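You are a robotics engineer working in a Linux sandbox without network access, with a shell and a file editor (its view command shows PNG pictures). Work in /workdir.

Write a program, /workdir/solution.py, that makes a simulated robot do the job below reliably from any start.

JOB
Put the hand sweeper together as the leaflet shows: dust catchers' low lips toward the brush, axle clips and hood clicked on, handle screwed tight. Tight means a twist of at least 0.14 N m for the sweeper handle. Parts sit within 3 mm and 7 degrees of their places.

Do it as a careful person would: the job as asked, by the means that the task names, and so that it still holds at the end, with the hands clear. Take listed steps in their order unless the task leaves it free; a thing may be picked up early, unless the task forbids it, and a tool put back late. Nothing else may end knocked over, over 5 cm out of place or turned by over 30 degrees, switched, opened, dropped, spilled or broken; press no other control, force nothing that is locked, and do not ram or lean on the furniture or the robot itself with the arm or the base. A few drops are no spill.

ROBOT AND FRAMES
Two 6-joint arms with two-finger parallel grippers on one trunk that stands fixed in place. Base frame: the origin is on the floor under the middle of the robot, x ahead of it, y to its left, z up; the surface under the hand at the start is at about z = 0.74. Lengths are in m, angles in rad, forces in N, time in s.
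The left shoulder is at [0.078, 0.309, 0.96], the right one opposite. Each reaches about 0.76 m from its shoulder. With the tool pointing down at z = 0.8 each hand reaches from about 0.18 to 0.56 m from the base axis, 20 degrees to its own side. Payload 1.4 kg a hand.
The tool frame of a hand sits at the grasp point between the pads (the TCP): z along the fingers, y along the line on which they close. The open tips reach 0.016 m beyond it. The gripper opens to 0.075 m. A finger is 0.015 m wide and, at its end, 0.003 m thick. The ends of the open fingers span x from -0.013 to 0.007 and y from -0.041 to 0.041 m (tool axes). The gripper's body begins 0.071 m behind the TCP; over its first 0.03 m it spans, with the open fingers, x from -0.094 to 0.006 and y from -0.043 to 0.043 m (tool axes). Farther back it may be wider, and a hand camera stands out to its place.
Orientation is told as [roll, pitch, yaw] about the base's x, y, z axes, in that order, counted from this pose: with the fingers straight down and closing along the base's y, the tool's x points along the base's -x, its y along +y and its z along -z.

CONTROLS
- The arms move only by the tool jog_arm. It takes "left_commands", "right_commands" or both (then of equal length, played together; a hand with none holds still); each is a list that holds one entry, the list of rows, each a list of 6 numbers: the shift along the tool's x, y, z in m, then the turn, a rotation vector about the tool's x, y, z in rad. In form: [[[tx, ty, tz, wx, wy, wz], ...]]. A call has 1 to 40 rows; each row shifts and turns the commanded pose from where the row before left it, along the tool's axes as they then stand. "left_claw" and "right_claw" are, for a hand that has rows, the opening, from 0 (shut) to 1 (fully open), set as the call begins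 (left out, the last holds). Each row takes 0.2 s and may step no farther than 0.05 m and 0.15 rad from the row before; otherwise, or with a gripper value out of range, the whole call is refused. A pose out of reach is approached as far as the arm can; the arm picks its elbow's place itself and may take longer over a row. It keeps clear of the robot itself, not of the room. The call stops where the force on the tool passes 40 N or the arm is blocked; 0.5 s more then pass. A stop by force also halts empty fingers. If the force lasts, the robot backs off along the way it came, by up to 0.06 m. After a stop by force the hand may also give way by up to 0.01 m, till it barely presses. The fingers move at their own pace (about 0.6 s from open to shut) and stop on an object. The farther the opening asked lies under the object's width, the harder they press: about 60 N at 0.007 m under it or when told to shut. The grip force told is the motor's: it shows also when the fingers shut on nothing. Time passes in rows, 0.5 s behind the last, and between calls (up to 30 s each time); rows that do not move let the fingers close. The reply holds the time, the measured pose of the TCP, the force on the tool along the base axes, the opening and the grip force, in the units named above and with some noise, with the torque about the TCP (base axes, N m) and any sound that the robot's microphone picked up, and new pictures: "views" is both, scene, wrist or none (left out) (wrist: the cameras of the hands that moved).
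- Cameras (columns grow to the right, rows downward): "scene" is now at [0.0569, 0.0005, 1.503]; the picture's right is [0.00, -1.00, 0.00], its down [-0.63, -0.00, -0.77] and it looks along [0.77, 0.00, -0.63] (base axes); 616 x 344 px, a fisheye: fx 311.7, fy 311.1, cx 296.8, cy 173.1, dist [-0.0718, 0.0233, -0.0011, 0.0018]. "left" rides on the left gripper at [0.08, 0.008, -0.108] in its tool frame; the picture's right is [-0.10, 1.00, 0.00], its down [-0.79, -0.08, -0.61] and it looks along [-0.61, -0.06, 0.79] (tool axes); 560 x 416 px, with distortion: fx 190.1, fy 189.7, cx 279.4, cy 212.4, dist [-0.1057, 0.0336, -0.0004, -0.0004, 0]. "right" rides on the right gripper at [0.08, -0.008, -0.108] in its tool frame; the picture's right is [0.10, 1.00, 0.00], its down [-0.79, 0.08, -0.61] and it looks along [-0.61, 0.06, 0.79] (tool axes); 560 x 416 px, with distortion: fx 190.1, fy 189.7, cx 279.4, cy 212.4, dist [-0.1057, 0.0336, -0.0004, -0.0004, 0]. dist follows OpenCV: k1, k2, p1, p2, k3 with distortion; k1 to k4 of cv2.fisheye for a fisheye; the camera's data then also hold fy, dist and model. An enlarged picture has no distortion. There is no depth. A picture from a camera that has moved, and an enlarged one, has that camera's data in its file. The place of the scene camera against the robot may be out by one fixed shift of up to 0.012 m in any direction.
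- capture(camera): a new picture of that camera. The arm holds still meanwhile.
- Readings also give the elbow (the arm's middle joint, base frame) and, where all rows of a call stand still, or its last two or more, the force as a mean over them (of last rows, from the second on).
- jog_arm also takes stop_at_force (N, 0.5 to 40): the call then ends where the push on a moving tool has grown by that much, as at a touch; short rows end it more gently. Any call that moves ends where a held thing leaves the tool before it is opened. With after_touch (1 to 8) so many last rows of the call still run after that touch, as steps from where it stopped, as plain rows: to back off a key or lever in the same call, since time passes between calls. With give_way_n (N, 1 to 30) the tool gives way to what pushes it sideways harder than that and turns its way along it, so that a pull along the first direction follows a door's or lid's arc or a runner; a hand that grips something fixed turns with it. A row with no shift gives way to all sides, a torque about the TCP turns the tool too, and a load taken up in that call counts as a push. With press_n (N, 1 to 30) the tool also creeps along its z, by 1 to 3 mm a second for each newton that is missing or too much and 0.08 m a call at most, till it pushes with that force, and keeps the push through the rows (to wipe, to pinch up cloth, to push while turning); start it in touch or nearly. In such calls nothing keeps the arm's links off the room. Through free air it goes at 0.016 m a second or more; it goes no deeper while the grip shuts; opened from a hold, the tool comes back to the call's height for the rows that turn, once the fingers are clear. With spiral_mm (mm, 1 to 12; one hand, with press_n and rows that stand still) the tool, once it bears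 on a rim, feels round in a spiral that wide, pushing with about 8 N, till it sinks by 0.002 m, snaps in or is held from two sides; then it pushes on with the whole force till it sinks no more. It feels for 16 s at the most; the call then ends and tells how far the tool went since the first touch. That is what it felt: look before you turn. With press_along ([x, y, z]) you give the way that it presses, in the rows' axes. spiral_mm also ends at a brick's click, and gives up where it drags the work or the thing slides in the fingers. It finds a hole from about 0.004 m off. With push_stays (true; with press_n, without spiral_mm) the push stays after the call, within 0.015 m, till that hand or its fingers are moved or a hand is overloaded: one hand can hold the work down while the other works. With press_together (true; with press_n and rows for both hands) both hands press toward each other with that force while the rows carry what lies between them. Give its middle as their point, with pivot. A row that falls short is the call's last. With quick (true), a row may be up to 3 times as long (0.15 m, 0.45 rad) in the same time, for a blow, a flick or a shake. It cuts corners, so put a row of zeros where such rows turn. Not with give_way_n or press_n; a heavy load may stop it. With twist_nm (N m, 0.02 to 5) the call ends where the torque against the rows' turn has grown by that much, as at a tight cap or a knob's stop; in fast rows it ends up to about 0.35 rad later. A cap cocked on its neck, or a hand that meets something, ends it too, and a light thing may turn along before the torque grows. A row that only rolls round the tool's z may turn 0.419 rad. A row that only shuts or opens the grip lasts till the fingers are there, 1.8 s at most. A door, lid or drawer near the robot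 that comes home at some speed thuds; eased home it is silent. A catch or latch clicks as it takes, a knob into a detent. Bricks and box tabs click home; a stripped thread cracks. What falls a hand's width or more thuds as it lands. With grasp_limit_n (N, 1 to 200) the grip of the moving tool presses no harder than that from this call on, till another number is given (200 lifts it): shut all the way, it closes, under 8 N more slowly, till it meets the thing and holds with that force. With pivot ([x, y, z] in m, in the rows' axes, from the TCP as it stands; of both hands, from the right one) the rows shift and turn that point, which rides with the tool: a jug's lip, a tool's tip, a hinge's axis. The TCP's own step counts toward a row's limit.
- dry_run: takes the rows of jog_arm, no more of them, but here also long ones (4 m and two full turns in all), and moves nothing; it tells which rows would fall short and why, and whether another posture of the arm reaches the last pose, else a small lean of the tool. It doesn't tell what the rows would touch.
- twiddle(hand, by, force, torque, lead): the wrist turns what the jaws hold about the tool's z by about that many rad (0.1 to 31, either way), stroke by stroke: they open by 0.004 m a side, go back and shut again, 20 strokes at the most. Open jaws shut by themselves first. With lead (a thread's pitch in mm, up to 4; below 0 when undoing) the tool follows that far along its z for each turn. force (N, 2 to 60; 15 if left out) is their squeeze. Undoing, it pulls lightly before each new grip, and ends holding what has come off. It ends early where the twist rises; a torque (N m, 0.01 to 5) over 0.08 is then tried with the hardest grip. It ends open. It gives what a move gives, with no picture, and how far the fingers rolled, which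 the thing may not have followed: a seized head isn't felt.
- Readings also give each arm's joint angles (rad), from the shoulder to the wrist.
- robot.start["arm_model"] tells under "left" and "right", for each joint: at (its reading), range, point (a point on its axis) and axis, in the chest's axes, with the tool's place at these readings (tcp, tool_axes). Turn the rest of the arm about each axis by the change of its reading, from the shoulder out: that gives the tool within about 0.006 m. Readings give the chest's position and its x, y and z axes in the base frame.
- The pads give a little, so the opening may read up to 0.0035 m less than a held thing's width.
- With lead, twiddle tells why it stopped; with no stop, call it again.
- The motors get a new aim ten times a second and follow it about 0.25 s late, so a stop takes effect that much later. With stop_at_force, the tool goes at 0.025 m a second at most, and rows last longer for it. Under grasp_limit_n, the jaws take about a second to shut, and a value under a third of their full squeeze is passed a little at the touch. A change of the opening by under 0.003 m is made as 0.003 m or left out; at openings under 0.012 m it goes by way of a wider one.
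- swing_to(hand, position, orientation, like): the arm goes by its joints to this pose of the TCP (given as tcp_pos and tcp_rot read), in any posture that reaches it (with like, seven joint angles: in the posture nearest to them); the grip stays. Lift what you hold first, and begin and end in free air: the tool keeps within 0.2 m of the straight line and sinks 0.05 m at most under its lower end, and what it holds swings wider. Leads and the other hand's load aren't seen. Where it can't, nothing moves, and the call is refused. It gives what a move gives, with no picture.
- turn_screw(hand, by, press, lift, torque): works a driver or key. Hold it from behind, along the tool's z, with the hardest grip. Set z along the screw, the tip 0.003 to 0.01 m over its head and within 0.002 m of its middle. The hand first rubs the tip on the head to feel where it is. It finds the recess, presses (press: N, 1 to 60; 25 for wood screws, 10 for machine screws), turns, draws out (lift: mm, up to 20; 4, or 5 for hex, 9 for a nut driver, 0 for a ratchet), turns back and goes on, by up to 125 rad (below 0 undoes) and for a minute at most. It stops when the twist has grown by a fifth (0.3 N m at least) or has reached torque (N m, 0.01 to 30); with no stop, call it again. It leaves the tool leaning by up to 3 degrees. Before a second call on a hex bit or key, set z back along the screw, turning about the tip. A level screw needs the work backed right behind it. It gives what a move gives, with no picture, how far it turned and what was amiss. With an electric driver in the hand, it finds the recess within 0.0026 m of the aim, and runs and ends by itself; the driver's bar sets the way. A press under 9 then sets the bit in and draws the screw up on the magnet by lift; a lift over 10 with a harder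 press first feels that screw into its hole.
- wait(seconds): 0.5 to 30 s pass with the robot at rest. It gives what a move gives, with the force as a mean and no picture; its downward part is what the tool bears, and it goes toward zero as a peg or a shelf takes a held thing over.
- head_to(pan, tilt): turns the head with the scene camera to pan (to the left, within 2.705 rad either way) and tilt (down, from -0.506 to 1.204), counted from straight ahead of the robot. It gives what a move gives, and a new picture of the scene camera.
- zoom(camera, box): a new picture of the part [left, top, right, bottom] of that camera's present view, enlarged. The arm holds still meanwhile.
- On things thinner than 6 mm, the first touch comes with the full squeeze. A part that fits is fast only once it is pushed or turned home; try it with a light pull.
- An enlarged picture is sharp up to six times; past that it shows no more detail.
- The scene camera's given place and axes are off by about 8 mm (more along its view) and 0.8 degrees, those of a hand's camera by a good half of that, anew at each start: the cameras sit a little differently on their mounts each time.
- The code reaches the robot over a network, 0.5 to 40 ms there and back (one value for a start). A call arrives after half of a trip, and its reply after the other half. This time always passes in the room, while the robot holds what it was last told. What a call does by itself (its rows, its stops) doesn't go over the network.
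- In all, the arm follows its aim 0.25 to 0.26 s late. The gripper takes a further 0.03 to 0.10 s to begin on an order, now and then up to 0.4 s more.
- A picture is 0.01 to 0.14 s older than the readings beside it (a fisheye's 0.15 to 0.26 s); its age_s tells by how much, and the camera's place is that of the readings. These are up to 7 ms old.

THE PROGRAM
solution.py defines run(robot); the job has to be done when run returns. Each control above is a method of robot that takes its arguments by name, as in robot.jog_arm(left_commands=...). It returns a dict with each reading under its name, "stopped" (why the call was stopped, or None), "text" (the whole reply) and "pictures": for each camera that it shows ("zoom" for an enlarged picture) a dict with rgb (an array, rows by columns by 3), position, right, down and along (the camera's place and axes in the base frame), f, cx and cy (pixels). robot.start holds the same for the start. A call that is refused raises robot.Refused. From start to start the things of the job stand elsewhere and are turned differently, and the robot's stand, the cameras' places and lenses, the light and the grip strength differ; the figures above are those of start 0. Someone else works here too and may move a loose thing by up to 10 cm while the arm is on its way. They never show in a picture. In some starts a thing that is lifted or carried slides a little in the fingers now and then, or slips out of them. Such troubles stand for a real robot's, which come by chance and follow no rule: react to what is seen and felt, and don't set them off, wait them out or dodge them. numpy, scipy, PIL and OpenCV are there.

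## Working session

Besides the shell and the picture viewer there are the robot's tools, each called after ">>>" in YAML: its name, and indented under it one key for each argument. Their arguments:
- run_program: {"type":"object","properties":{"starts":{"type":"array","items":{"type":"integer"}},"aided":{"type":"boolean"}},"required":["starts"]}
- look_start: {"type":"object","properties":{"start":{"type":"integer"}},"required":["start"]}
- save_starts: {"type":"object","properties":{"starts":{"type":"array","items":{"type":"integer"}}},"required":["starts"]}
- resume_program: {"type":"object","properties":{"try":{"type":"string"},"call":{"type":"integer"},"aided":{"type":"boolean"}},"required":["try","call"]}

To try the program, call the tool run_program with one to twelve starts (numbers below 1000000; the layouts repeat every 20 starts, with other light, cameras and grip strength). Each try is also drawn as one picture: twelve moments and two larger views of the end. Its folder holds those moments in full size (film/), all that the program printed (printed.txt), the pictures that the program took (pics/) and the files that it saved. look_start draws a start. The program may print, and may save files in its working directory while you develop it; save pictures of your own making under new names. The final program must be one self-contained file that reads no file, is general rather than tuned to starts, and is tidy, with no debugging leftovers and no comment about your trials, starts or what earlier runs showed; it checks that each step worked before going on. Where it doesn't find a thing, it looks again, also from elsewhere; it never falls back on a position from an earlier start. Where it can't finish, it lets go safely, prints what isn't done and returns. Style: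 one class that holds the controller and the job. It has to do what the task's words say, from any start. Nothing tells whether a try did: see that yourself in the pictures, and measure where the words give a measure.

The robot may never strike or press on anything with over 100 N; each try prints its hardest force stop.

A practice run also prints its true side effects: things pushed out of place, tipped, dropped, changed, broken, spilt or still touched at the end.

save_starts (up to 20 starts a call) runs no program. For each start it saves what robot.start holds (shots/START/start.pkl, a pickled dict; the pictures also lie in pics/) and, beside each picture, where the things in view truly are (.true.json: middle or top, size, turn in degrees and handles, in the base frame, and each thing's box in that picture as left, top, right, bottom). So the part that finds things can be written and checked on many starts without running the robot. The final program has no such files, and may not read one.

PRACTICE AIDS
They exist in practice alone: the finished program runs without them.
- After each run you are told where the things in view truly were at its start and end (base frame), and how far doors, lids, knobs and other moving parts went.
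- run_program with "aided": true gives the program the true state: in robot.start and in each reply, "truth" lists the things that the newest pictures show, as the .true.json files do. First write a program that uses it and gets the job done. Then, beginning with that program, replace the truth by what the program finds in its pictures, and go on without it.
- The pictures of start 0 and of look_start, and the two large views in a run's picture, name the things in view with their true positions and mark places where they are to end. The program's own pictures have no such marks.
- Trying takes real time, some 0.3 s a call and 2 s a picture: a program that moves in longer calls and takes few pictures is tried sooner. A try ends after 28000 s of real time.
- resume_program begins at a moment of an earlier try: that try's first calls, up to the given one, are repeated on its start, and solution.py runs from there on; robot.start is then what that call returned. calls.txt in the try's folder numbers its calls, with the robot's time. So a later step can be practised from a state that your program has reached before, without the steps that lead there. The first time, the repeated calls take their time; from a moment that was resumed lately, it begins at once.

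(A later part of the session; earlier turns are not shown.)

```bash
cd /workdir && sed -n 1,460p src/d_job.py
```

```text
# ---------------------------------------------------------------- the job

ROW_GRAIN = np.repeat([0.1, 0.01], 3)  # The robot takes rows in whole steps of so many mm and degrees.
WRIST_BOX = (160, 80, 400, 260)  # What lies round the fingertips in a hand camera's picture.
FINGER_BOX = (160, 150, 400, 328)
HEAD_TURNS = ((0.25, 1.0), (0.0, 0.9), (0.5, 0.9), (-0.25, 1.0))
SCOUTING = ((60, 270), (-60, 270), (-20, 60))
ENOUGH_EDGES = 70
REST = {'left': (230, 480, 990), 'right': (260, -345, 985)}  # In the base frame, as is the meeting point.
MEETING = (410, 0, 865)
SURROUNDINGS = shape([box((205, 400), (-900, 900), (-40, 400), UNKNOWN),
                      box((-400, 400), (-900, -560), (-40, 900), UNKNOWN)])
HOVER = 24
FAR_PICK = 493  # A part that the arm has to stretch farther for is better dragged nearer first.
HANDY = -50  # The x on the board that the hands reach best.
HOOK_TILTS = (-10, 5, 20, 32, 42, 50, 58)
DRAGGING_COST = 30
SEATING_PUSH = 3.5  # N
SLOT_PUSH = 8  # N
FLEX = 0.38  # mm per N that the hand bends unknown to the motors.
CLIP_TOP = 33.8
ASIDES = np.array([0 * X, 0 * X, X, -X, Y, -Y, 1.8 * X, -1.8 * X])  # Where to aim anew with a part that catches.
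THREAD_PITCH = 2.5
THREAD_PUSH = 2.5  # N
THREAD_SQUEEZE = 22  # N
FREE_TWIST = 0.07  # N m that the wrist's friction adds to its reading.
TIGHT = 0.14  # N m
MOST_SETBACKS = 8


class Setback(Exception):
    """A step didn't come out as it should."""


def holds(arm, hold):
    """Whether the fingers are as far apart as on a part in this hold."""
    return max(hold.width - 4.5, 0.3 * hold.width) < arm.opening < hold.width + 1.5


def alike(a, b):
    """Whether a grip that was planned for a part in one pose also suits the other."""
    return norm(gap(a, b)[:3]) < 15 and norm(gap(a, b)[3:]) < 12


def sits(sort, place, seat):
    """Whether a part in this pose lies in a seat, any way round that looks the same."""
    misses = (gap(seat, rolled(sort, place @ twin, seat)) for twin in sort.twins)
    return any(norm(miss[:3]) < 3.5 and norm(miss[3:]) < 6 for miss in misses)


class SweeperJob:
    """Puts the sweeper together, steering each hand by what its own camera sees."""

    def __init__(self, robot):
        self.robot, self.heard = robot, ''
        self.board = pose((470, 120, 749))
        self.doubt = np.diag(np.r_[10, 10, 4, 0.3, 0.3, 1, np.tile(np.radians([0.8, 1, 1.5, 2, 2, 2]), 2)] ** 2)
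        self.left, self.right = self.arms = [
            SimpleNamespace(side=side, slots=slice(first, first + 6), offsets=np.zeros(6), lead=np.zeros(6),
                            lags=np.array([-FRICTION, FRICTION]), joints=np.zeros(6), load=None, push=0,
                            parked=False, astray=False, unsure=False, unseen=0)
            for side, first in (('left', 6), ('right', 12))]
        self.read(robot.start)
        for arm in self.arms:
            arm.aim, arm.goal, arm.seen_at = arm.told, arm.joints, arm.joints
            arm.lens = view_of(robot.start['pictures'][arm.side])
            arm.mount = arm.told_mount = inverse(arm.told) @ arm.lens.told
        self.ground = SimpleNamespace(form=board_shape(), pose=pose())
        self.frame = SimpleNamespace(form=frame_shape(), pose=pose(NEST))
        stands = ([(WHEEL, stand) for stand in WHEEL_STANDS] + [(COMB, stand) for stand in COMB_STANDS]
                  + [(ROLLER, ROLLER_STAND), (HANDLE, HANDLE_STAND)])
        self.parts = [SimpleNamespace(kind=sort, form=sort.form, pose=stand and pose(stand), home=stand and pose(stand),
                                      stands=bool(stand), goal=None, awkward=False, drags=0,
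                                      failed=collections.Counter())
                      for sort, stand in stands + [(sort, None) for sort in (HOOD, CATCHER, CATCHER, CLIP, CLIP)]]

    # ------------------------------------------------------------ moving

    def read(self, reply):
        self.heard += reply.get('heard') or ''
        for arm in self.arms:
            axes = Rotation.from_euler('xyz', reply[arm.side + '_tcp_rot']).as_matrix() @ DOWN
            arm.opening = reply[arm.side + '_gripper_width'] * 1000
            arm.angles = reply[arm.side + '_joint angles']
            arm.twist = reply[arm.side + '_wrist_torque'][2]
            arm.force = np.array(reply.get(arm.side + '_mean force', reply[arm.side + '_ft_force']))
            self.note_pose(arm, pose(np.array(reply[arm.side + '_tcp_pos']) * 1000, axes))

    def note_pose(self, arm, told):
        swing, arm.told, arm.joints = arm.joints[0], told, joints_of(arm.side, told)[0]
        arm.play = np.clip(arm.joints[0] - swing, -BACKLASH, BACKLASH)
        arm.joints[0] -= arm.play
        if arm.load:
            arm.load.pose = self.where(arm) @ arm.grip

    def where(self, arm, joints=None):
        """The tool's true pose over the board, for joint angles as the motors tell them."""
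        return inverse(self.board) @ tool_of(arm.side, (arm.joints if joints is None else joints) + arm.offsets)

    def joints_for(self, arm, tool):
        return joints_of(arm.side, self.board @ tool)[0] - arm.offsets

    def send(self, arm, aims, opening=None, **options):
        """Lead the commanded pose through the joint angles in aims."""
        rows = []
        for joints in aims:
            end = tool_of(arm.side, np.clip(joints, JOINT_LOW, JOINT_HIGH))
            whole = gap(arm.aim, end)
            for count in range(int(max(norm(whole[:3]) / 48, norm(whole[3:]) / 8.3)) + 1, 0, -1):
                step = np.round(screw_of(inverse(arm.aim) @ end) / count / ROW_GRAIN) * ROW_GRAIN
                arm.aim = arm.aim @ screw(step)
                rows.append([*step[:3] / 1000, *np.radians(step[3:])])
        if opening is not None:
            options[arm.side + '_claw'] = float(np.clip(opening / 75, 0, 1))
        for first in range(0, len(rows), 40):
            reply = self.robot.jog_arm(**{arm.side + '_commands': [rows[first:first + 40]]}, **options)
            self.read(reply)
            trouble = reply['stopped'] or next((reply[key] for key in reply
                                                if 'out of reach' in key and not arm.astray), None)
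            if trouble:
                for each in self.arms:
                    each.aim, each.goal, each.lead, each.astray = each.told, each.joints, np.zeros(6), True
                raise Setback(f'the {arm.side} arm stopped: {trouble}')

    def bearing(self, arm):
        """What the aim needs on top to bear the load's weight and to push down as wanted."""
        point, weight = (arm.grip[:3, 3], arm.load.kind.weight) if arm.load else (PAD, 0)
        return give(arm.side, arm.goal, point, weight - arm.push) if weight or arm.push else 0

    def drive(self, arm, path, pace=1.0, free=True, **options):
        """Ease along a path of joint angles, leading each joint by its friction, which free moves tell."""
        path, arm.parked = np.array([arm.goal] + list(path)), False
        tools = [tool_of(arm.side, joints) for joints in path]
        steps = np.array([gap(a, b) for a, b in zip(tools, tools[1:])])
        lengths = np.maximum(np.linalg.norm(steps[:, :3], axis=1) / 42, np.linalg.norm(steps[:, 3:], axis=1) / 7.5)
        marks = np.r_[0, np.cumsum(lengths + 1e-6)]
        count = int(marks[-1] * 1.57 / pace) + 1
        aims = []
        for mark in marks[-1] * (1 - np.cos(np.pi * np.arange(1, count + 1) / count)) / 2:
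            joints = np.array([np.interp(mark, marks, column) for column in path.T])
            arm.lead = np.clip(arm.lead + 4 * (joints - arm.goal), *arm.lags)
            arm.goal = joints
            aims.append(joints + arm.lead + self.bearing(arm))
        self.send(arm, aims, **options)
        if free:
            steady = (arm.lags == arm.lead) & ((path[-1] - path[max(len(path) - 3, 0)]) * [[-1], [1]] > 0.015)
            arm.lags = arm.lags + 0.25 * steady * np.clip(arm.goal - arm.joints, -0.008, 0.008)

    def line(self, arm, start, end):
        """Joint angles along the straight way between two tool poses."""
        first, last = self.joints_for(arm, start), self.joints_for(arm, end)
        count = int(max(norm(end[:3, 3] - start[:3, 3]) / 15, np.abs(last - first).max() / 0.1)) + 1
        path = []
        for share in np.arange(1, count + 1) / count:
            axes = self.where(arm, first + share * (last - first))[:3, :3]
            path.append(self.joints_for(arm, pose(start[:3, 3] + share * (end[:3, 3] - start[:3, 3]), axes)))
        return path

    def move(self, arm, tool, pace=0.2, **options):
        self.drive(arm, self.line(arm, self.where(arm, arm.goal), tool), pace, **options)

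    def shift(self, arm, way, pace=0.2):
        self.move(arm, shifted(self.where(arm, arm.goal), way), pace, free=False)

    def settle(self, arm):
        """Lead the joints that friction keeps a little off their goals somewhat harder."""
        for _ in range(2):
            if 1.5 < norm(gap(self.where(arm), self.where(arm, arm.goal))[:3]) < 8:
                miss = arm.goal - arm.joints
                lead = np.where(miss * arm.lead > 0, arm.lead + miss, np.where(miss > 0, arm.lags[1], arm.lags[0]))
                arm.lead = np.where(np.abs(miss) > 0.002, lead, arm.lead)
                self.send(arm, [arm.goal + arm.lead + self.bearing(arm)])

    def rates(self, arm):
        """How the load's pose changes with each joint."""
        return np.transpose([gap(arm.load.pose, self.where(arm, arm.joints + nudge) @ arm.grip)
                             for nudge in np.eye(6) * 1e-5]) * 1e5

    def rest_joints(self, arm):
        """Aim each joint at where it stands, in the middle of its friction."""
        arm.goal, arm.lead = arm.joints, np.r_[arm.play, arm.lags.mean(0)[1:]]

    def square_up(self, arm, place):
        """Coax the wrist through its friction till the load is neither aside of a place nor turned from it.

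        The shoulder's swing stays as it is: it has play, which only a picture tells.
        """
        rates = self.rates(arm)
        measure = np.array([np.r_[unit(rates[:3, 0]), 0, 0, 0], np.r_[0, 0, 0, 1.3 * Z]])
        lead, start = np.zeros(6), arm.joints
        for _ in range(6):
            self.rest_joints(arm)
            arm.goal = np.r_[arm.joints[0], start[1:4], arm.joints[4:]]
            miss = measure @ gap(arm.load.pose, place)
            if np.abs(miss).max() < 0.25:
                break
            step = np.r_[0, 0, 0, 0, np.linalg.solve(measure @ rates[:, 4:], miss)]
            way, lag = np.sign(step), np.where(step > 0, arm.lags[1], arm.lags[0])
            lead = np.where(np.abs(step) > 0.001, way * np.maximum(way * lead + 0.0015, way * lag - 0.001), arm.lead)
            self.send(arm, [arm.goal + step + lead + self.bearing(arm)])
        self.rest_joints(arm)

    def glide(self, arm, place):
        """A step of the load down to a place, by two joints that never turn back, so their friction stays the same."""
        rates, way = self.rates(arm)[:3], gap(arm.load.pose, place)[:3]
        if way[2] < 0:
            pitch = min(np.linalg.lstsq(rates[:, [1, 3]], way, rcond=None)[0][1], 0)
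            step = np.array([0, (way[2] - rates[2, 3] * pitch) / rates[2, 1], 0, pitch, 0, 0])
            arm.lead[[1, 3]] = arm.lags[1, 1], arm.lags[0, 3]
            self.send(arm, [arm.goal + share * step + arm.lead + self.bearing(arm) for share in (0.5, 0.9, 1)])
            arm.goal = arm.goal + step

    def set_jaws(self, arm, opening, rows=3, **options):
        self.send(arm, [joints_of(arm.side, arm.aim)[0]] * rows, opening, **options)

    def travel(self, arm, tool, **options):
        """Up, across just above whatever is in the way, and down to a tool pose."""
        start = self.where(arm, arm.goal)
        opening = max(arm.opening, options.get('opening', 0))
        wanted = min(22, self.room(arm, start, opening, 25) + 25) if norm(gap(start, tool)[:3]) < 30 else 22
        for height in np.arange(min(start[2, 3], tool[2, 3]), 260, 15):
            a, b = (shifted(end, Z * max(height - end[2, 3], 0)) for end in (start, tool))
            across = self.line(arm, a, b)
            if all(self.room(arm, self.where(arm, joints), opening, 25) > wanted
                   for joints in [self.joints_for(arm, a)] + across):
                break
        self.drive(arm, self.line(arm, start, a) + across + self.line(arm, b, tool), **options)

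    def park(self, arm):
        """Take a hand out of the way. After a stop, this also makes its commanded pose known again."""
        if not arm.parked:
            self.travel(arm, inverse(self.board) @ pose(REST[arm.side], DOWN))
        if arm.astray:
            self.read(self.robot.swing_to(hand=arm.side, position=[value / 1000 for value in REST[arm.side]],
                                          orientation=[0, 0, 0], like=list(arm.angles)))
            arm.aim, arm.goal, arm.lead = pose(REST[arm.side], DOWN), arm.joints, np.zeros(6)
        arm.parked, arm.astray = True, False

    def room(self, arm, tool, opening, far=8, alone=False):
        """How near the hand, with its load, would come to the things on the board."""
        centres, radii = hand_balls(round(opening))
        if arm.load:
            centres = np.r_[centres, carry(arm.grip, arm.load.form.dots)]
            radii = np.r_[radii, np.zeros(len(arm.load.form.dots))]
        other = self.other(arm)
        bodies = self.bodies(arm.load, other.load) if alone else self.bodies(arm.load) + [self.hand(other)]
        return clearance(bodies, carry(tool, centres), radii, far)

    def other(self, arm):
        return self.right if arm is self.left else self.left

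    # ------------------------------------------------------------ seeing

    def bodies(self, *without):
        return [(thing.form, thing.pose) for thing in [self.ground, self.frame] + self.parts
                if thing.pose is not None and all(thing is not other for other in without)]

    def hand(self, arm):
        return hand_shape(round(arm.opening, 1)), self.where(arm)

    def hands(self):
        return [self.hand(arm) for arm in self.arms]

    def picture(self, camera, frame=None):
        if frame is None:
            return view_of(self.robot.capture(camera=camera)['pictures'][camera])
        return view_of(self.robot.zoom(camera=camera, box=[float(edge) for edge in frame])['pictures']['zoom'])

    def find_mount(self, arm):
        """Where the hand's camera really sits, from the look of the fingers."""
        self.set_jaws(arm, 70)
        view = self.picture(arm.side, FINGER_BOX)
        view.pose = arm.mount
        fit = wide_fit(view, [(hand_shape(round(arm.opening, 1)), pose())], [], arm.mount, [4, 4, 8, .3, .3, .3])
        if fit.share < 0.5:
            raise Setback(f'the {arm.side} camera does not see its fingers')
        arm.mount = inverse(fit.motion) @ arm.mount

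    def survey(self, first=False):
        """Enlarged views of both halves of the board from the head, with the hands out of the way."""
        for arm in self.arms:
            self.park(arm)
        spread = [45, 45, 5, .7, .7, 3] if first else [12, 12, 12, .7, .7, 1]
        for pan, tilt in HEAD_TURNS:
            whole = view_of(self.robot.head_to(pan=pan, tilt=tilt)['pictures']['scene'])
            whole.pose, whole.hidden_by = inverse(self.board) @ whole.told, self.hands()
            fit = wide_fit(whole, self.bodies(), [], pose(), spread)
            if fit.share > 0.5:
                break
        else:
            raise Setback('the work board is not in sight')
        whole.pose = inverse(fit.motion) @ whole.pose
        if first:
            seen, eye = whole.told @ inverse(whole.pose), whole.told[:3, 3]
            place = eye + (seen[:3, 3] - eye) * (self.board[2, 3] - eye[2]) / (seen[2, 3] - eye[2])
            self.board = pose((place + seen[:3, 3]) / 2 * [1, 1, 0] + self.board[2, 3] * Z, turn(turn_of(seen) * Z))
        views = []
        for middle in pixels_of(whole, [(0, 230, 0), (0, -210, 0)]):
            view = self.picture('scene', np.clip([middle - 92, middle + 92], 0, whole.size).ravel())
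            axes = whole.pose[:3, :3] @ whole.told[:3, :3].T @ view.told[:3, :3]
            view.pose, view.hidden_by = pose(whole.pose[:3, 3], axes), self.hands()
            fit = wide_fit(view, self.bodies(), [], pose(), [5, 5, 8, .7, .7, .7])
            view.pose = inverse(fit.motion) @ view.pose
            views.append(view)
        return views

    def scout(self, arm, far, aside):
        """A view from a hand's camera, held high over its own side of the board."""
        self.park(self.other(arm))
        self.travel(arm, pose((far, aside if arm is self.left else -aside, 170), turn(-30 * Y) @ DOWN))
        return self.look(arm)

    def spot_missing(self, views):
        for part in self.parts:
            if part.pose is None:
                fits = filter(None, (spot(view, part.kind, self.bodies(), part.home) for view in views))
                fit = max(fits, key=lambda fit: fit.worth, default=None)
                if fit and fit.share > 0.5 and fit.count * fit.share > 14:
                    part.pose = fit.pose

    def search(self):
        """Look for the missing parts from the head, and then from closer by."""
        self.spot_missing(self.survey())
        for arm, (far, aside) in itertools.product(self.arms, SCOUTING):
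            if any(part.pose is None for part in self.parts):
                self.spot_missing([self.scout(arm, far, aside)])

    def sensitivity(self, arm):
        """How the tool's true pose changes with the board's pose and the joints' offsets."""
        tool, table = self.where(arm), np.zeros((6, 18))
        table[:, :6] = np.transpose([gap(tool, screw(nudge) @ tool) for nudge in np.eye(6) * 1e-3]) * 1e3
        table[:, arm.slots] = np.transpose([gap(tool, self.where(arm, arm.joints + nudge))
                                            for nudge in np.eye(6) * 1e-5]) * 1e5
        return table

    def framing(self, arm, part):
        """The part of a hand camera's picture that holds the fingertips, their surroundings and a part."""
        local = carry(inverse(self.where(arm) @ arm.mount) @ part.pose, part.form.dots)
        pixels = to_pixels(arm.lens, local[local[:, 2] > 0.4 * np.linalg.norm(local, axis=1)])
        pixels = np.r_[pixels - 25, pixels + 25, np.reshape(WRIST_BOX, (2, 2))].clip(0, arm.lens.size)
        return np.r_[pixels.min(0), pixels.max(0)]

    def look(self, arm, part=None):
        """A picture from a hand's camera, enlarged round a part if one is given, that tells where the hand is."""
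        view = self.picture(arm.side, part and self.framing(arm, part))
        self.note_pose(arm, view.told @ inverse(arm.told_mount))
        drift = np.zeros(18)
        drift[:3] = 0.4
        drift[arm.slots] = np.minimum(0.002 + 0.01 * np.abs(arm.joints - arm.seen_at).max(), 0.007)
        self.doubt, arm.seen_at = self.doubt + np.diag(drift ** 2), arm.joints
        view.sure = self.take_bearings(arm, view)
        if part and not view.sure:
            whole = self.look(arm)
            if norm(gap(view.told, whole.told)) > 0.7:  # The arm was still swaying.
                view = self.picture(arm.side, self.framing(arm, part))
            view.sure = whole.sure
        view.pose, view.hidden_by = self.where(arm) @ arm.mount, self.hands()
        return view

    def take_bearings(self, arm, view):
        """Correct the board's pose and the joints' offsets by the fixed things in a view (a Kalman step)."""
        table, tool = self.sensitivity(arm), self.where(arm)
        view.pose, view.hidden_by = tool @ arm.mount, self.hands()
        marks = [self.ground, self.frame] + [part for part in self.parts
                                             if part.goal is not None and part.kind.spin is None]
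        fit = None
        for more in (0, 1, 3):
            doubt = self.doubt + np.diag(np.r_[np.full(3, 3.0), 0, 0, 0.3, np.full(12, 0.005)] * more) ** 2
            trial = wide_fit(view, [(mark.form, mark.pose) for mark in marks], self.bodies(*marks), pose(tool[:3, 3]),
                             1.2 * np.sqrt(np.diag(table @ doubt @ table.T)))
            if not fit or trial.share > fit.share + 0.06:
                fit, before = trial, doubt
            if fit.share > 0.66 or fit.count < ENOUGH_EDGES / 2:
                break
        if fit.share < 0.55 or fit.count < (ENOUGH_EDGES if fit.share < 0.85 else ENOUGH_EDGES / 2):
            return False
        noise = fit.doubt + np.diag([0.1, 0.1, 0.1, 0.05, 0.05, 0.05]) ** 2
        gain, so_far = before @ table.T @ np.linalg.inv(table @ before @ table.T + noise), np.zeros(18)
        for _ in range(3):
            step = gain @ (gap(self.where(arm), inverse(fit.motion) @ tool) + table @ so_far) - so_far
            self.board, so_far = self.board @ inverse(screw(step[:6])), so_far + step
            for each in self.arms:
                each.offsets = each.offsets + step[each.slots]
        self.doubt = before - gain @ table @ before
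        for each in self.arms:
            self.note_pose(each, each.told)
        return True

    def refit(self, view, part, shift, tilt, enough=0.52):
        """Measure a part's pose anew. Tells whether it was seen."""
        shift, tilt = ((1.2, 1, 0.2), 0.2) if part.stands else (shift, tilt)
        fit = fit_part(view, part.kind, part.pose, self.bodies(part), shift, tilt)
        seen = fit.share > enough and fit.count > 20
        if seen:
            part.pose = fit.pose
        return seen

    def find_again(self, view, part):
        """Measure a loose part whose pose is only roughly known, or find where it has gone to."""
        if part.stands and self.refit(view, part, 0, 0):
            return
        sort, bodies, part.stands = part.kind, self.bodies(part), False
        fits = [fit_loose(view, sort, part.pose, bodies, 4)]
        if fits[0].share < 0.75 or fits[0].count < 30:
            fits += filter(None, [spot(view, sort, bodies)])
        best = max(fits, key=lambda fit: fit.worth)
        twins = sorted([best.pose, best.pose @ HALF_TURN], key=lambda twin: norm(gap(part.pose, twin)[3:]))
        twins = twins if sort is CATCHER else twins[:1]
        best = max((fit_loose(view, sort, twin, bodies, 2) for twin in twins), key=lambda fit: fit.worth)
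        if best.share < 0.55 or best.count < 25:
            part.pose = None
            raise Setback(f'the {sort.name} is not where it was')
        part.pose = best.pose

    def follow(self, view, part):
        """Measure a part anew from just before the grip. So low a view can mislead, so it may only change a little."""
        before = part.pose
        if self.refit(view, part, 2, 2):
            return
        with contextlib.suppress(Setback):
            self.find_again(view, part)
        if part.pose is None or not alike(before, rolled(part.kind, part.pose, before)):
            part.pose = before
            if not self.refit(view, part, 2, 2, enough=0.38):
                raise Setback(f'the {part.kind.name} is not where it was')

    def refit_frame(self, view):
        """The frame has a little play in its nest, and takes the fitted parts along."""
        fitted = [part for part in self.parts if part.goal is not None]
        rigid = [self.frame] + [part for part in fitted if part.kind.clicks]
        fit = fine_fit([view], [(thing.form, thing.pose) for thing in rigid], self.bodies(*rigid), self.frame.pose,
                       [0.7, 0.7, 0.4, 0.05, 0.05, 0.25], reaches=(4, 2))
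        if fit.share > 0.5:
            for thing in [self.frame] + fitted:
                thing.pose = fit.motion @ thing.pose

    def refit_load(self, view, arm, slack=1.0):
        """Measure how the hand holds its load, which may have slid or swung between the pads."""
        part, pad, best = arm.load, shifted(self.where(arm), self.where(arm)[:3, :3] @ PAD), None
        for wide in (slack, 4):
            spread = np.minimum(wide * np.array([1.5, 0.6, 1.5, 1, 3, 1]), [9, 1, 9, 1.5, 20, 1.5])
            fit = wide_fit(view, [(part.form, part.pose)], self.bodies(part), pad, spread)
            if not best or fit.share > best.share + 0.08:
                best = fit
            if best.share > 0.62:
                break
        seen = best.share > 0.38 and best.count > 15
        if seen:
            part.pose = rolled(part.kind, best.motion @ part.pose, part.pose)
            arm.grip = inverse(self.where(arm)) @ part.pose
        return seen

    # ------------------------------------------------------------ planning

    def strain(self, arm, tool):
        """How near a tool pose lies to the end of the arm's range: 0 well within, over 5 beyond it."""
        tool = self.board @ tool
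        joints, stretch = joints_of(arm.side, tool)
```

```bash
cd /workdir && sed -n 460,1003p src/d_job.py
```

```text
        joints, stretch = joints_of(arm.side, tool)
        joints = joints - arm.offsets
        spare = np.minimum(joints - JOINT_LOW, JOINT_HIGH - joints)
        spare[2] = 1 if stretch > 200 and joints[2] > JOINT_LOW[2] + 0.05 else 0
        spare[3] = min(spare[3], JOINT_HIGH[3] - joints[3] - arm.offsets[3])  # Its stop goes by the true angle.
        strain = max((stretch - 470) / 7.5, (0.25 - spare.min()) * 28, 0)
        return max(strain, (22 - trunk_room(arm.side, joints)) / 2.5) if tool[0, 3] < 420 and strain < 6 else strain

    def ways(self, part, place, pairs, rise=30):
        """Those (arm, hold) pairs that can move a part between a pose and rise above it, each with its cost."""
        found, bodies = [], self.bodies(part) + [(SURROUNDINGS, pose())]
        for arm, hold in pairs:
            tool, lenient = place @ hold.tool, float(arm.load is part or part.awkward)
            if (place[:3, :3] @ hold.way)[2] > -0.4:
                continue
            strain = self.strain(arm, tool)
            if strain < 5 + lenient:
                nearby = [shifted(tool, -HOVER * place[:3, :3] @ hold.way), shifted(tool, rise * Z)]
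                nearby += [place @ step @ hold.tool for step in hold.onward]
                strain = max(strain, *(self.strain(arm, each) for each in nearby))
            if strain < 5 + lenient:
                centres, radii = hand_balls(round(hold.width + JAW_PLAY))
                room = clearance(bodies, carry(tool, centres[~TIPS]), radii[~TIPS], 8)
                tips = clearance(bodies, carry(tool, centres[TIPS]) + 3 * Z, radii[TIPS], 8)
                if room > 1.5 - 1.5 * lenient and tips > 1.8 - 1.5 * lenient:
                    cost = (hold.cost + strain + strain ** 2 / 5 + max(8 - room, 0) + 2 * max(3.5 - tips, 0)
                            + part.failed[arm.side, id(hold)])
                    found.append(SimpleNamespace(arm=arm, hold=hold, place=place, cost=cost))
        return found

    def meeting(self, giver, taker):
        """The cost and the pose in the air at which a part can go from one hand to the other, or None."""
        centres, radii = hand_balls(round(taker.hold.width + JAW_PLAY))
        hand = hand_shape(round(giver.hold.width + JAW_PLAY)), giver.hold.tool
        if clearance([hand], carry(taker.hold.tool, centres), radii) < 7:
            return None
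        left, right = (way.hold.tool[:3, 2] for way in sorted((giver, taker), key=lambda way: way.arm.side))
        across, up = unit(right - left), -unit(right + left)
        axes, choices = np.array([np.cross(across, up), across, up]), []
        for pitch, yaw, roll in itertools.product((-40, -20, 0), (-25, 0, 25), (-15, 0, 15)):
            place = inverse(self.board) @ pose(MEETING, turn(yaw * Z) @ turn(pitch * Y) @ turn(roll * X) @ axes)
            strain = sum(self.strain(way.arm, shifted(place @ way.hold.tool, -back * place[:3, :3] @ way.hold.way))
                         for way in (giver, taker) for back in (0, 50))
            choices.append((strain + (abs(pitch + 20) + abs(yaw) + abs(roll)) / 40, place))
        for cost, place in sorted(choices, key=lambda choice: choice[0])[:4]:
            if cost < 6 and all(self.room(way.arm, place @ way.hold.tool, 60, 20, alone=True) > 15
                                for way in (giver, taker)):
                return cost, place
        return None

    def route(self, starts, ends):
        """The cheapest way from one of starts to one of ends, by one hand or from hand to hand, or None."""
        routes = [SimpleNamespace(cost=start.cost + end.cost, first=start, then='put', place=end.place)
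                  for start in starts for end in ends if start.arm is end.arm and start.hold is end.hold]
        pairs = sorted(((start.cost + end.cost + 8, start, end) for start in starts for end in ends
                        if start.arm is not end.arm), key=lambda pair: pair[0])
        for cost, start, end in pairs[:60]:
            if any(route.cost < cost for route in routes):
                break
            met = self.meeting(start, end)
            if met:
                routes.append(SimpleNamespace(cost=cost + met[0], first=start, then='pass', place=met[1], taker=end))
        return min(routes, key=lambda route: route.cost, default=None)

    def free_places(self, part, lies):
        """Poses in which a part can be laid on the bare board, the nearest first."""
        taken, used, found = np.zeros((1200, 600), np.uint8), collections.Counter(), []
        for form, place in self.bodies(part):
            for corners in (carry(place, hull) for hull in form.hulls):
                if corners[:, 2].max() > 2:
                    cv2.fillConvexPoly(taken, cv2.convexHull((corners[:, :2] + (300, 600)).astype(np.int32)), 1)
        taken = cv2.dilate(taken, cv2.getStructuringElement(cv2.MORPH_ELLIPSE, (19, 19)))
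        for lie, yaw in itertools.product(lies, range(0, 360, 30)):
            lie = turned(lie, yaw * Z)
            outline = carry(lie, part.form.dots)[:, :2].astype(int)
            for x, y in itertools.product(range(-120, 121, 40), range(-360, 361, 36)):
                feet = outline + (x, y)
                if (np.abs(feet) < (158, 400)).all() and not taken[feet[:, 1] + 600, feet[:, 0] + 300].any():
                    found.append((norm((x, y) - part.pose[:2, 3]) + 2 * abs(x - HANDY), yaw, shifted(lie, (x, y, 0))))
        for _, yaw, place in sorted(found, key=lambda item: item[0]):
            slot = yaw, round(place[2, 1]), round(place[1, 3] / 150)
            used[slot] += 1
            if used[slot] == 1:
                yield place

    def strokes(self, part):
        """Strokes of a fingertip that would bring a part to a handier place, the most useful first, with costs."""
        dots, bodies, found = carry(part.pose, part.form.dots), self.bodies(part), []
        outline = carry(inverse(part.pose), np.c_[dots[:, :2], dots[:, 2].clip(0) + 5])
        pairs = [(arm, hold) for arm in self.arms for hold in part.kind.holds]
        for yaw, share in itertools.product(range(0, 360, 30), (0.1, 0.5, 0.9)):
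            way = turn(yaw * Z) @ X
            across = dots @ np.cross(Z, way)
            off = np.abs(across - across.min() - share * np.ptp(across))
            touch = dots[np.argmin(dots @ way + 3 * off)]
            place, length = part.pose, 0
            while length < 60 and clearance(bodies, carry(place, outline), 0, 1) > -3:
                place, length = pushed(part.form, place, touch + length * way, 5 * way), length + 5
            if length >= 20 and (np.abs(carry(place, part.form.middle)[:2]) < BOARD_HALF - 15).all():
                place = laid_flat(place[:3, 3] + 1000 * Z, part.kind, place)
                cost = min([grasp.cost for grasp in self.ways(part, place, pairs)], default=20)
                gain = abs(part.pose[0, 3] - HANDY) - abs(place[0, 3] - HANDY)
                found.append((cost - gain / 15, touch, way, length, place))
        return sorted(found, key=lambda stroke: stroke[0])

    def way_to_drag(self, part):
        """The best route for dragging a part to a handier place with the shut fingertips, or None."""
        centres, radii = hand_balls(0)
        routes = []
        for cost, touch, way, length, place in self.strokes(part):
            if any(route.cost < DRAGGING_COST + cost + 4 for route in routes):
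                break
            pairs = []
            for arm, aside, tilt, roll in itertools.product(self.arms, (-25, 0, 25), HOOK_TILTS, (-60, 0, 60)):
                out = touch - carry(inverse(self.board), first_joint(arm.side))
                axes = turn((math.degrees(math.atan2(out[1], out[0])) + aside) * Z) @ turn(-tilt * Y) @ turn(roll * Z)
                tips = centres[TIPS] @ (axes @ DOWN).T
                tool, run_up = pose([*touch[:2], 3] - tips[tips[:, 2].argmin()], axes @ DOWN), 0
                while clearance([(part.form, part.pose)], carry(tool, centres), radii, 4) < 3.5 and run_up < 40:
                    tool, run_up = shifted(tool, -3 * way), run_up + 3
                stroke = (length + run_up - 4) * way
                pairs.append((arm, SimpleNamespace(
                    tool=inverse(part.pose) @ tool, way=-part.pose[2, :3], width=-JAW_PLAY, stroke=stroke,
                    cost=run_up / 4 + abs(roll) / 50, onward=[pose(stroke @ part.pose[:3, :3])])))
            for hook in self.ways(part, part.pose, pairs):
                end = shifted(part.pose @ hook.hold.tool, hook.hold.stroke)
                if clearance(self.bodies(part), carry(end, centres), radii, 3) > 2:
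                    routes.append(SimpleNamespace(cost=DRAGGING_COST + cost + hook.cost, first=hook, then='drag',
                                                  place=place))
        return min(routes, key=lambda route: route.cost, default=None)

    def plan(self, part, goal):
        """The cheapest route of a part to its goal, if need be with a stop on the board."""
        sort = part.kind
        pairs = [(arm, hold) for arm in self.arms for hold in sort.holds]
        held = [(arm, altered(arm.hold, tool=inverse(arm.grip))) for arm in self.arms if arm.load is part]
        starts = [SimpleNamespace(arm=arm, hold=hold, cost=0) for arm, hold in held] or [
            way for twin in (sort.twins if sort is HANDLE or sort.spin and not part.stands else [pose()])
            for way in self.ways(part, part.pose @ twin, pairs)]
        place = shifted(self.frame.pose @ goal, sort.drop * Z)
        finals = [pair for pair in pairs + held if pair[1].final]
        ends = [end for twin in sort.twins for end in self.ways(part, place @ twin, finals, sort.entry + 20)]
        routes = list(filter(None, [self.route(starts, ends)]))
        if starts and not (routes and routes[0].cost < 25):
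            for place in itertools.islice(self.free_places(part, sort.flat), 80):
                lay = min(((start.cost + way.cost, start) for start in starts
                           for way in self.ways(part, place, [(start.arm, start.hold)])),
                          key=lambda pair: pair[0], default=None)
                onward = lay and self.route(self.ways(part, place, pairs), ends)
                if onward:
                    routes.append(SimpleNamespace(cost=lay[0] + onward.cost + 10, first=lay[1], then='lay',
                                                  place=place))
                if len(routes) > 8:
                    break
        route = min(routes, key=lambda route: route.cost, default=None)
        if held or part.stands:
            return route
        if route:
            stretch = joints_of(route.first.arm.side, self.board @ route.first.place @ route.first.hold.tool)[1]
            if stretch < FAR_PICK or part.drags > 1:
                return route
        return self.way_to_drag(part) or route

    # ------------------------------------------------------------ handling

    def close_in(self, arm, part, hold):
        """Bring the open fingers round a part by sight."""
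        self.park(self.other(arm))
        if arm.astray:
            self.park(arm)
        part.failed[arm.side, id(hold)] += 2
        opening, planned = hold.width + JAW_PLAY, part.pose
        tool, table = part.pose @ hold.tool, self.sensitivity(arm)[:3]
        wary = 3 * math.sqrt(np.trace(table @ self.doubt @ table.T))
        above = shifted(tool, -20 * part.pose[:3, :3] @ hold.way + 25 * Z)
        while self.room(arm, above, opening, 60, alone=True) < min(wary + 12, 45) and above[2, 3] < 200:
            above = shifted(above, 10 * Z)
        self.travel(arm, above, opening=opening)
        self.find_again(self.look(arm, part), part)
        part.pose = rolled(part.kind, part.pose, planned)
        if not alike(planned, part.pose):
            raise Setback(f'the {part.kind.name} lies otherwise than it seemed')
        for _ in range(3):
            back = -HOVER * part.pose[:3, :3] @ hold.way
            self.move(arm, shifted(part.pose @ hold.tool, back), 0.5)
            self.settle(arm)
            self.follow(self.look(arm, part), part)
            part.pose = rolled(part.kind, part.pose, planned)
            if norm(gap(self.where(arm), shifted(part.pose @ hold.tool, back))[:3]) < 4:
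                break
        self.move(arm, part.pose @ hold.tool, 0.15, free=False)
        self.settle(arm)
        if gap(self.where(arm), part.pose @ hold.tool)[2] < -3:
            self.shift(arm, back)
            raise Setback(f'the fingers do not get down to the {part.kind.name}')

    def pick(self, arm, part, hold):
        self.close_in(arm, part, hold)
        part.home = part.pose
        self.grip(arm, part, hold, part.pose)
        self.shift(arm, 30 * Z)
        self.check_load(arm, self.look(arm, part), slack=2, swing=180)

    def drag(self, arm, part, hold, place):
        """Set the shut fingertips beside a part and drag it to about this place."""
        part.drags += 1
        self.close_in(arm, part, hold)
        self.shift(arm, hold.stroke, 0.15)
        part.pose = place
        self.shift(arm, 45 * Z - 12 * unit(hold.stroke))
        self.find_again(self.look(arm, part), part)

    def grip(self, arm, part, hold, place):
        """Shut the fingers on a part. They centre it and square it to themselves."""
        grip = inverse(self.where(arm)) @ place
        self.set_jaws(arm, 0, grasp_limit_n=200)
        if not holds(arm, hold):
            self.set_jaws(arm, hold.width + JAW_PLAY)
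            self.shift(arm, -35 * place[:3, :3] @ hold.way)
            raise Setback(f'the fingers missed the {part.kind.name}')
        closing, pad = grip[:3, :3] @ hold.tool[:3, 1], carry(grip @ hold.tool, PAD)
        arm.grip = shifted(turned(grip, np.degrees(np.cross(closing, Y)), pad), -pad[1] * Y)
        arm.load, arm.hold, arm.unseen, part.goal, part.stands = part, hold, 0, None, False
        self.note_pose(arm, arm.told)

    def check_load(self, arm, view, slack=1.0, swing=8):
        """See and feel that the load is still there, and hasn't swung so far that its route needs planning anew."""
        before = arm.grip
        arm.unseen = 0 if holds(arm, arm.hold) and self.refit_load(view, arm, slack) else arm.unseen + 1
        if not holds(arm, arm.hold) or arm.unseen > 2:
            arm.unsure = True
            raise Setback(f'the {arm.load.kind.name} is not in the fingers as it was')
        if norm(gap(before, arm.grip)[3:]) > swing:
            raise Setback(f'the {arm.load.kind.name} has swung in the fingers')

    def let_go(self, arm, play=9):
        """Take the strain off the joints, then open the fingers."""
        arm.load, arm.push, arm.goal, arm.lead = None, 0, arm.joints, np.zeros(6)
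        self.send(arm, [joints_of(arm.side, arm.told)[0]])
        self.set_jaws(arm, max(arm.hold.width + play, 13), 2)

    def hand_over(self, giver, place, taker, hold):
        """Hold the load up for the other hand, which closes in on it by sight."""
        part = giver.load
< truncated lines 245-257 >
..., 0.4 if back else 0.15)
        self.grip(taker, part, hold, fit.pose)
        self.let_go(giver, JAW_PLAY)
        self.shift(giver, -60 * part.pose[:3, :3] @ giver.hold.way, 0.4)
        self.park(giver)
        self.check_load(taker, self.look(taker, part), slack=2, swing=180)

    def lay_down(self, arm, place):
        part = arm.load
        self.travel(arm, shifted(place, 25 * Z) @ inverse(arm.grip), pace=0.7)
        self.check_load(arm, self.look(arm, part))
        self.move(arm, shifted(place, -Z) @ inverse(arm.grip), 0.15, free=False)
        self.let_go(arm)
        part.pose = place
        self.shift(arm, 35 * Z)

    def line_up(self, arm, goal):
        """Hold the load just over a pose in the frame, by sight."""
        above = shifted(goal, (arm.load.kind.entry + 10) * Z)
        for _ in range(5):
            self.move(arm, self.frame.pose @ above @ inverse(arm.grip), 0.3)
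            view = self.look(arm, arm.load)
            self.refit_frame(view)
            self.check_load(arm, view, 0.5)
            miss = gap(arm.load.pose, self.frame.pose @ above)
            if view.sure and norm(miss[:2]) < 2.5 and miss[2] < 3 and norm(miss[3:]) < 1.3:
                break
        if not view.sure:
            raise Setback('the frame is not seen well enough')
        self.square_up(arm, self.frame.pose @ above)
        miss = gap(arm.load.pose, self.frame.pose @ above)
        if norm(miss[:2]) > 7 or norm(miss[3:]) > 5:
            arm.unsure = True
            raise Setback(f'the {arm.load.kind.name} cannot be lined up in this grip')

    def sink(self, arm, place):
        """Lower the load into the frame in stages, pushing lightly where it sticks. Tells whether it got there."""
        sort = arm.load.kind
        for height in (7, 4, 1.5):
            self.glide(arm, shifted(place, (sort.entry + height) * Z))
        for height in [*np.arange(sort.entry - 3, sort.drop + 2, -6), sort.drop - 1]:
            self.glide(arm, shifted(place, height * Z))
            deep_enough = place[2, 3] + max(height + 3.5, sort.down)
            pushes = [SEATING_PUSH] + [SLOT_PUSH] * (sort is COMB and not self.on_clip(arm))
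            while arm.load.pose[2, 3] > deep_enough - FLEX * max(arm.push - SEATING_PUSH, 0):
                if not pushes:
                    return False
                arm.push = max(arm.push, pushes.pop(0))
                self.drive(arm, [arm.goal] * 2, free=False)
        return holds(arm, arm.hold)

    def on_clip(self, arm):
        """Whether a load that goes between the axle clips has got no lower than their tops."""
        return arm.load.kind in (CATCHER, COMB) and gap(self.frame.pose, arm.load.pose)[2] > CLIP_TOP - 5

    def clicked(self):
        return 'snap' in self.heard or 'click' in self.heard

    def press(self, arm):
        """Push the load straight down, harder and harder, till it clicks."""
        start, per_newton, push = arm.joints, give(arm.side, arm.joints, arm.grip[:3, 3], -1), 8
        while not self.clicked() and push < 50 and norm(arm.force) < 37 and holds(arm, arm.hold):
            push += min(6, 38.5 - norm(arm.force))
            with contextlib.suppress(Setback):  # A hard push may count as being blocked, which ends it.
                self.send(arm, [start + push * per_newton] * 2)
        if norm(gap(arm.aim, arm.told)[:3]) > 20:
            with contextlib.suppress(Setback):
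                self.send(arm, [start + share * push * per_newton for share in (0.6, 0.3, 0.1, 0)])
        arm.goal, arm.lead = start, np.zeros(6)

    def fit_in(self, arm, place):
        """Sink the load into its place, and click it on or start its thread if it is so made. Tells whether it went."""
        sort, self.heard = arm.load.kind, ''
        there = self.sink(arm, place)
        if there and sort.clicks and not self.clicked():
            self.press(arm)
        if there and sort is HANDLE:
            arm.push = THREAD_PUSH
            self.swing(arm, self.where(arm), np.arange(-5, -FIRST_TURN - 1, -5), 0.5)
            there = arm.load.pose[2, 3] < place[2, 3] + sort.drop + 4
        return self.clicked() if sort.clicks else there

    def swing(self, arm, tool, yaws, pace):
        """Take the hand round the boss, through a tool pose turned by each of yaws."""
        path = [self.joints_for(arm, turned(tool, yaw * Z, self.frame.pose[:3, 3])) for yaw in yaws]
        self.drive(arm, path, pace, free=False)

    def put(self, arm, place, goal):
        """Bring the load to its place in the frame, let go, and see that it sits."""
        part, sort = arm.load, arm.load.kind
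        seat = inverse(self.frame.pose) @ shifted(place, -sort.drop * Z)
        self.travel(arm, shifted(self.frame.pose @ seat, (sort.entry + 20) * Z) @ inverse(arm.grip), pace=0.7)
        self.check_load(arm, self.look(arm, part))
        asides, along = [aside for aside in ASIDES if sort is not COMB or not aside[1]], 0
        for _ in ASIDES:
            aimed = shifted(seat, asides[0] + along * Y)
            self.line_up(arm, aimed)
            before = arm.load.pose
            if self.fit_in(arm, self.frame.pose @ aimed):
                break
            if self.on_clip(arm):  # The end that has landed on it is now the higher one.
                along -= 0.6 * np.sign(gap(before, arm.load.pose)[3])
            else:
                asides.append(asides.pop(0))
            arm.push = 0
            self.move(arm, shifted(self.frame.pose @ seat, (sort.entry + 20) * Z) @ inverse(arm.grip))
            if arm.astray:
                raise Setback(f'the {sort.name} does not click on')
        else:
            arm.unsure = True
            raise Setback(f'the {sort.name} catches on the frame')
        self.let_go(arm)
        part.pose, part.goal = shifted(self.frame.pose @ seat, sort.drop * Z * (sort is HANDLE)), goal
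        self.shift(arm, -45 * self.where(arm)[:3, 2] if sort is HANDLE else 36 * Z)
        if not sort.clicks:
            self.check_seat(arm, part)

    def check_seat(self, arm, part):
        """See that a fitted part sits in its place, if need be from a second point; if not, it is loose again."""
        for step in (None, 20 * Z + 15 * Y):
            if step is not None:
                self.shift(arm, step, 0.4)
            view = self.look(arm, part)
            near, far = (fit_part(view, part.kind, part.pose, self.bodies(part), *spread)
                         for spread in ((0.7, 1), (4, 6)))
            if near.share > 0.3 and (far.share < max(near.share + 0.12, 0.6) or sits(part.kind, far.pose, part.pose)):
                if near.share > 0.6 and part.kind is CATCHER:
                    part.pose = shifted(part.pose, np.clip(gap(part.pose, near.pose)[:3], -1.1, 1.1) * [0.5, 1, 0])
                return
        seat, goal, part.pose, part.goal = part.pose, part.goal, far.pose, None
        self.find_again(view, part)
        if not sits(part.kind, part.pose, seat):
            raise Setback(f'the {part.kind.name} does not sit in its place')
        part.pose, part.goal = seat, goal

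    def advance(self, sort, goal):
        """The next step in taking a part of this kind to a goal in the frame. Tells whether it is there."""
        loose = [arm.load for arm in self.arms if arm.load] or [
            part for part in self.parts if part.kind is sort and part.goal is None and part.pose is not None]
        in_the_way = [part for part in loose if (np.abs(gap(self.frame.pose, part.pose)[:2]) < (76, 110)).all()]
        routes = [(route, part) for part in in_the_way or loose[:2] for route in [self.plan(part, goal)] if route]
        if not routes:
            for arm in self.arms:
                arm.unsure = bool(arm.load)
            for part in loose:
                part.awkward = True
                part.pose = part.pose if part.stands or any(arm.load is part for arm in self.arms) else None
            raise Setback(f'no {sort.name} is found within reach')
        route, part = min(routes, key=lambda pair: pair[0].cost)
        arm = route.first.arm
        if route.then == 'drag':
            self.drag(arm, part, route.first.hold, route.place)
        elif arm.load is None:
            part.pose = route.first.place
            self.pick(arm, part, route.first.hold)
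        elif route.then == 'pass':
            self.hand_over(arm, route.place, route.taker.arm, route.taker.hold)
        elif route.then == 'lay':
            self.lay_down(arm, route.place)
        else:
            self.put(arm, route.place, goal)
        return part.goal is goal

    def widest_stroke(self, part):
        """The arm, the hold and the yaws, clockwise from above, of the widest easy stroke on the standing handle."""
        yaws, choices = np.arange(170, -171, -10), []
        places = [shifted(self.frame.pose @ part.goal, 3 * Z) @ pose(axes=turn(yaw * Z)) for yaw in yaws]
        finals = [altered(hold, onward=[]) for hold in HANDLE.holds if hold.final]
        for arm, hold in itertools.product(self.arms, finals):
            costs = [min([way.cost for way in self.ways(part, place, [(arm, hold)])], default=99) for place in places]
            choices += [(max(costs[first:first + count]) - 0.8 * count, arm, hold, yaws[first:first + count])
                        for count in range(3, 14) for first in range(len(yaws) - count)]
        cost, *stroke = min(choices, key=lambda choice: choice[0])
        if cost > 50:
            raise Setback('no hand can turn the handle')
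        return stroke

    def tighten(self, part):
        """Screw the handle down stroke by stroke, with a grip that slips at a safe twist. Tells whether it is tight."""
        arm, hold, yaws = self.widest_stroke(part)
        arm.hold = hold
        self.park(self.other(arm))
        tool = shifted(self.frame.pose @ part.goal, 3 * Z) @ arm.hold.tool
        first = turned(tool, yaws[0] * Z, self.frame.pose[:3, 3])
        self.travel(arm, shifted(first, -55 * first[:3, 2]), opening=arm.hold.width + JAW_PLAY)
        for back in (25, 0):
            self.look(arm, part)
            self.move(arm, shifted(first, -back * first[:3, 2]), 0.3)
        squeeze, stiff, height = THREAD_SQUEEZE, 0, np.inf
        for _ in range(2200 // (yaws[0] - yaws[-1])):
            self.set_jaws(arm, 0, 1, grasp_limit_n=squeeze)
            if not holds(arm, arm.hold):
                raise Setback('the fingers missed the handle')
            arm.push = THREAD_PUSH
            self.swing(arm, tool, yaws[1:], 0.9)
            twist = arm.twist - FREE_TWIST
            self.let_go(arm, JAW_PLAY)
            seen = self.refit(self.look(arm, part), part, (0.5, 0.5, 2), 0.5)
            before, height = height, (inverse(self.frame.pose @ part.goal) @ part.pose)[2, 3]
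            stiff = stiff + 1 if twist > TIGHT else 0
            if twist > 2 * TIGHT and stiff > 1 and (height < 2.3 or not seen):
                print(f'The handle is tight with a twist of {twist:.2f} N m.')
                self.shift(arm, -55 * self.where(arm)[:3, 2], 0.4)
                return True
            stalled = seen and before - height < 0.3 * THREAD_PITCH * (yaws[0] - yaws[-1]) / 360
            if twist < 2 * TIGHT and (stiff or stalled and height < 2.3):
                squeeze = min(squeeze + 7, 2.5 * THREAD_SQUEEZE)
            self.swing(arm, tool, yaws[-2::-1], 1.2)
        raise Setback('the handle does not come tight')

    def recover(self):
        """Get back to a known state: empty hands clear, a doubtful load put down, and lost parts found."""
        for arm in self.arms:
            arm.push = 0
            if arm.load and (arm.unsure or not holds(arm, arm.hold)):
                part, arm.unsure = arm.load, False
                if arm.opening > 1:
                    self.set_down(arm)
                    self.find_again(self.look(arm, part), part)
                else:
                    arm.load, part.pose = None, part.home  # Where it was taken from is the first place to look.
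        for arm in self.arms:
            if not arm.parked and (arm.astray or not arm.load):
                self.shift(arm, 40 * (Z if arm.load else -self.where(arm)[:3, 2]), 0.4)
                self.park(arm)
        if any(part.pose is None for part in self.parts) and not any(arm.load for arm in self.arms):
            self.search()

    def set_down(self, arm):
        """Lower a load onto the bare board, as it would lie or else as it hangs, and let go."""
        part, hold = arm.load, altered(arm.hold, tool=inverse(arm.grip))
        hanging = shifted(pose(axes=part.pose[:3, :3]), -Z * (part.form.dots @ part.pose[2, :3]).min())
        for lies in (part.kind.flat, [hanging]):
            for place in self.free_places(part, lies):
                if self.ways(part, place, [(arm, hold)]):
                    self.travel(arm, shifted(place, 40 * Z) @ hold.tool, pace=0.7)
                    self.move(arm, place @ hold.tool, 0.15, free=False)
                    self.let_go(arm, 20)
                    self.shift(arm, -45 * place[:3, :3] @ hold.way)
                    return
        raise Setback(f'there is no place to put the {part.kind.name} down')

    def insist(self, step, *details):
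        """Repeat a step till it tells that it is done, recovering from setbacks."""
        setbacks, shaken = 0, False
        for _ in range(30):
            try:
                if shaken:
                    self.recover()
                shaken = False
                if step(*details):
                    return
            except Setback:
                setbacks, shaken = setbacks + 1, True
                if setbacks > MOST_SETBACKS:
                    raise
        raise Setback('the steps lead nowhere')

    def get_ready(self):
        self.spot_missing(self.survey(first=True))
        for arm in self.arms:
            self.find_mount(arm)
        for arm in (self.right, self.left):
            self.scout(arm, 50, 190)
        return True

    def assemble(self):
        for sort in LEAFLET:
            for goal in sort.goals:
                if not any(part.goal is goal for part in self.parts):
                    self.insist(self.advance, sort, goal)
        self.insist(self.tighten, next(part for part in self.parts if part.kind is HANDLE))

    def run(self):
        try:
            self.insist(self.get_ready)
            self.assemble()
            print('The sweeper is put together.')
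        except Exception as trouble:  # Whatever has gone wrong, the hands must end empty and clear.
            left = [part.kind.name for part in self.parts if part.goal is None] or ['tightening the handle']
            print(f"Not done: {', '.join(left)} ({trouble}).")
        for arm in self.arms:
            try:
                if arm.load:
                    self.set_down(arm)
                self.park(arm)
            except (Setback, self.robot.Refused) as trouble:
                print(f'The {arm.side} hand is not clear: {trouble}.')
```

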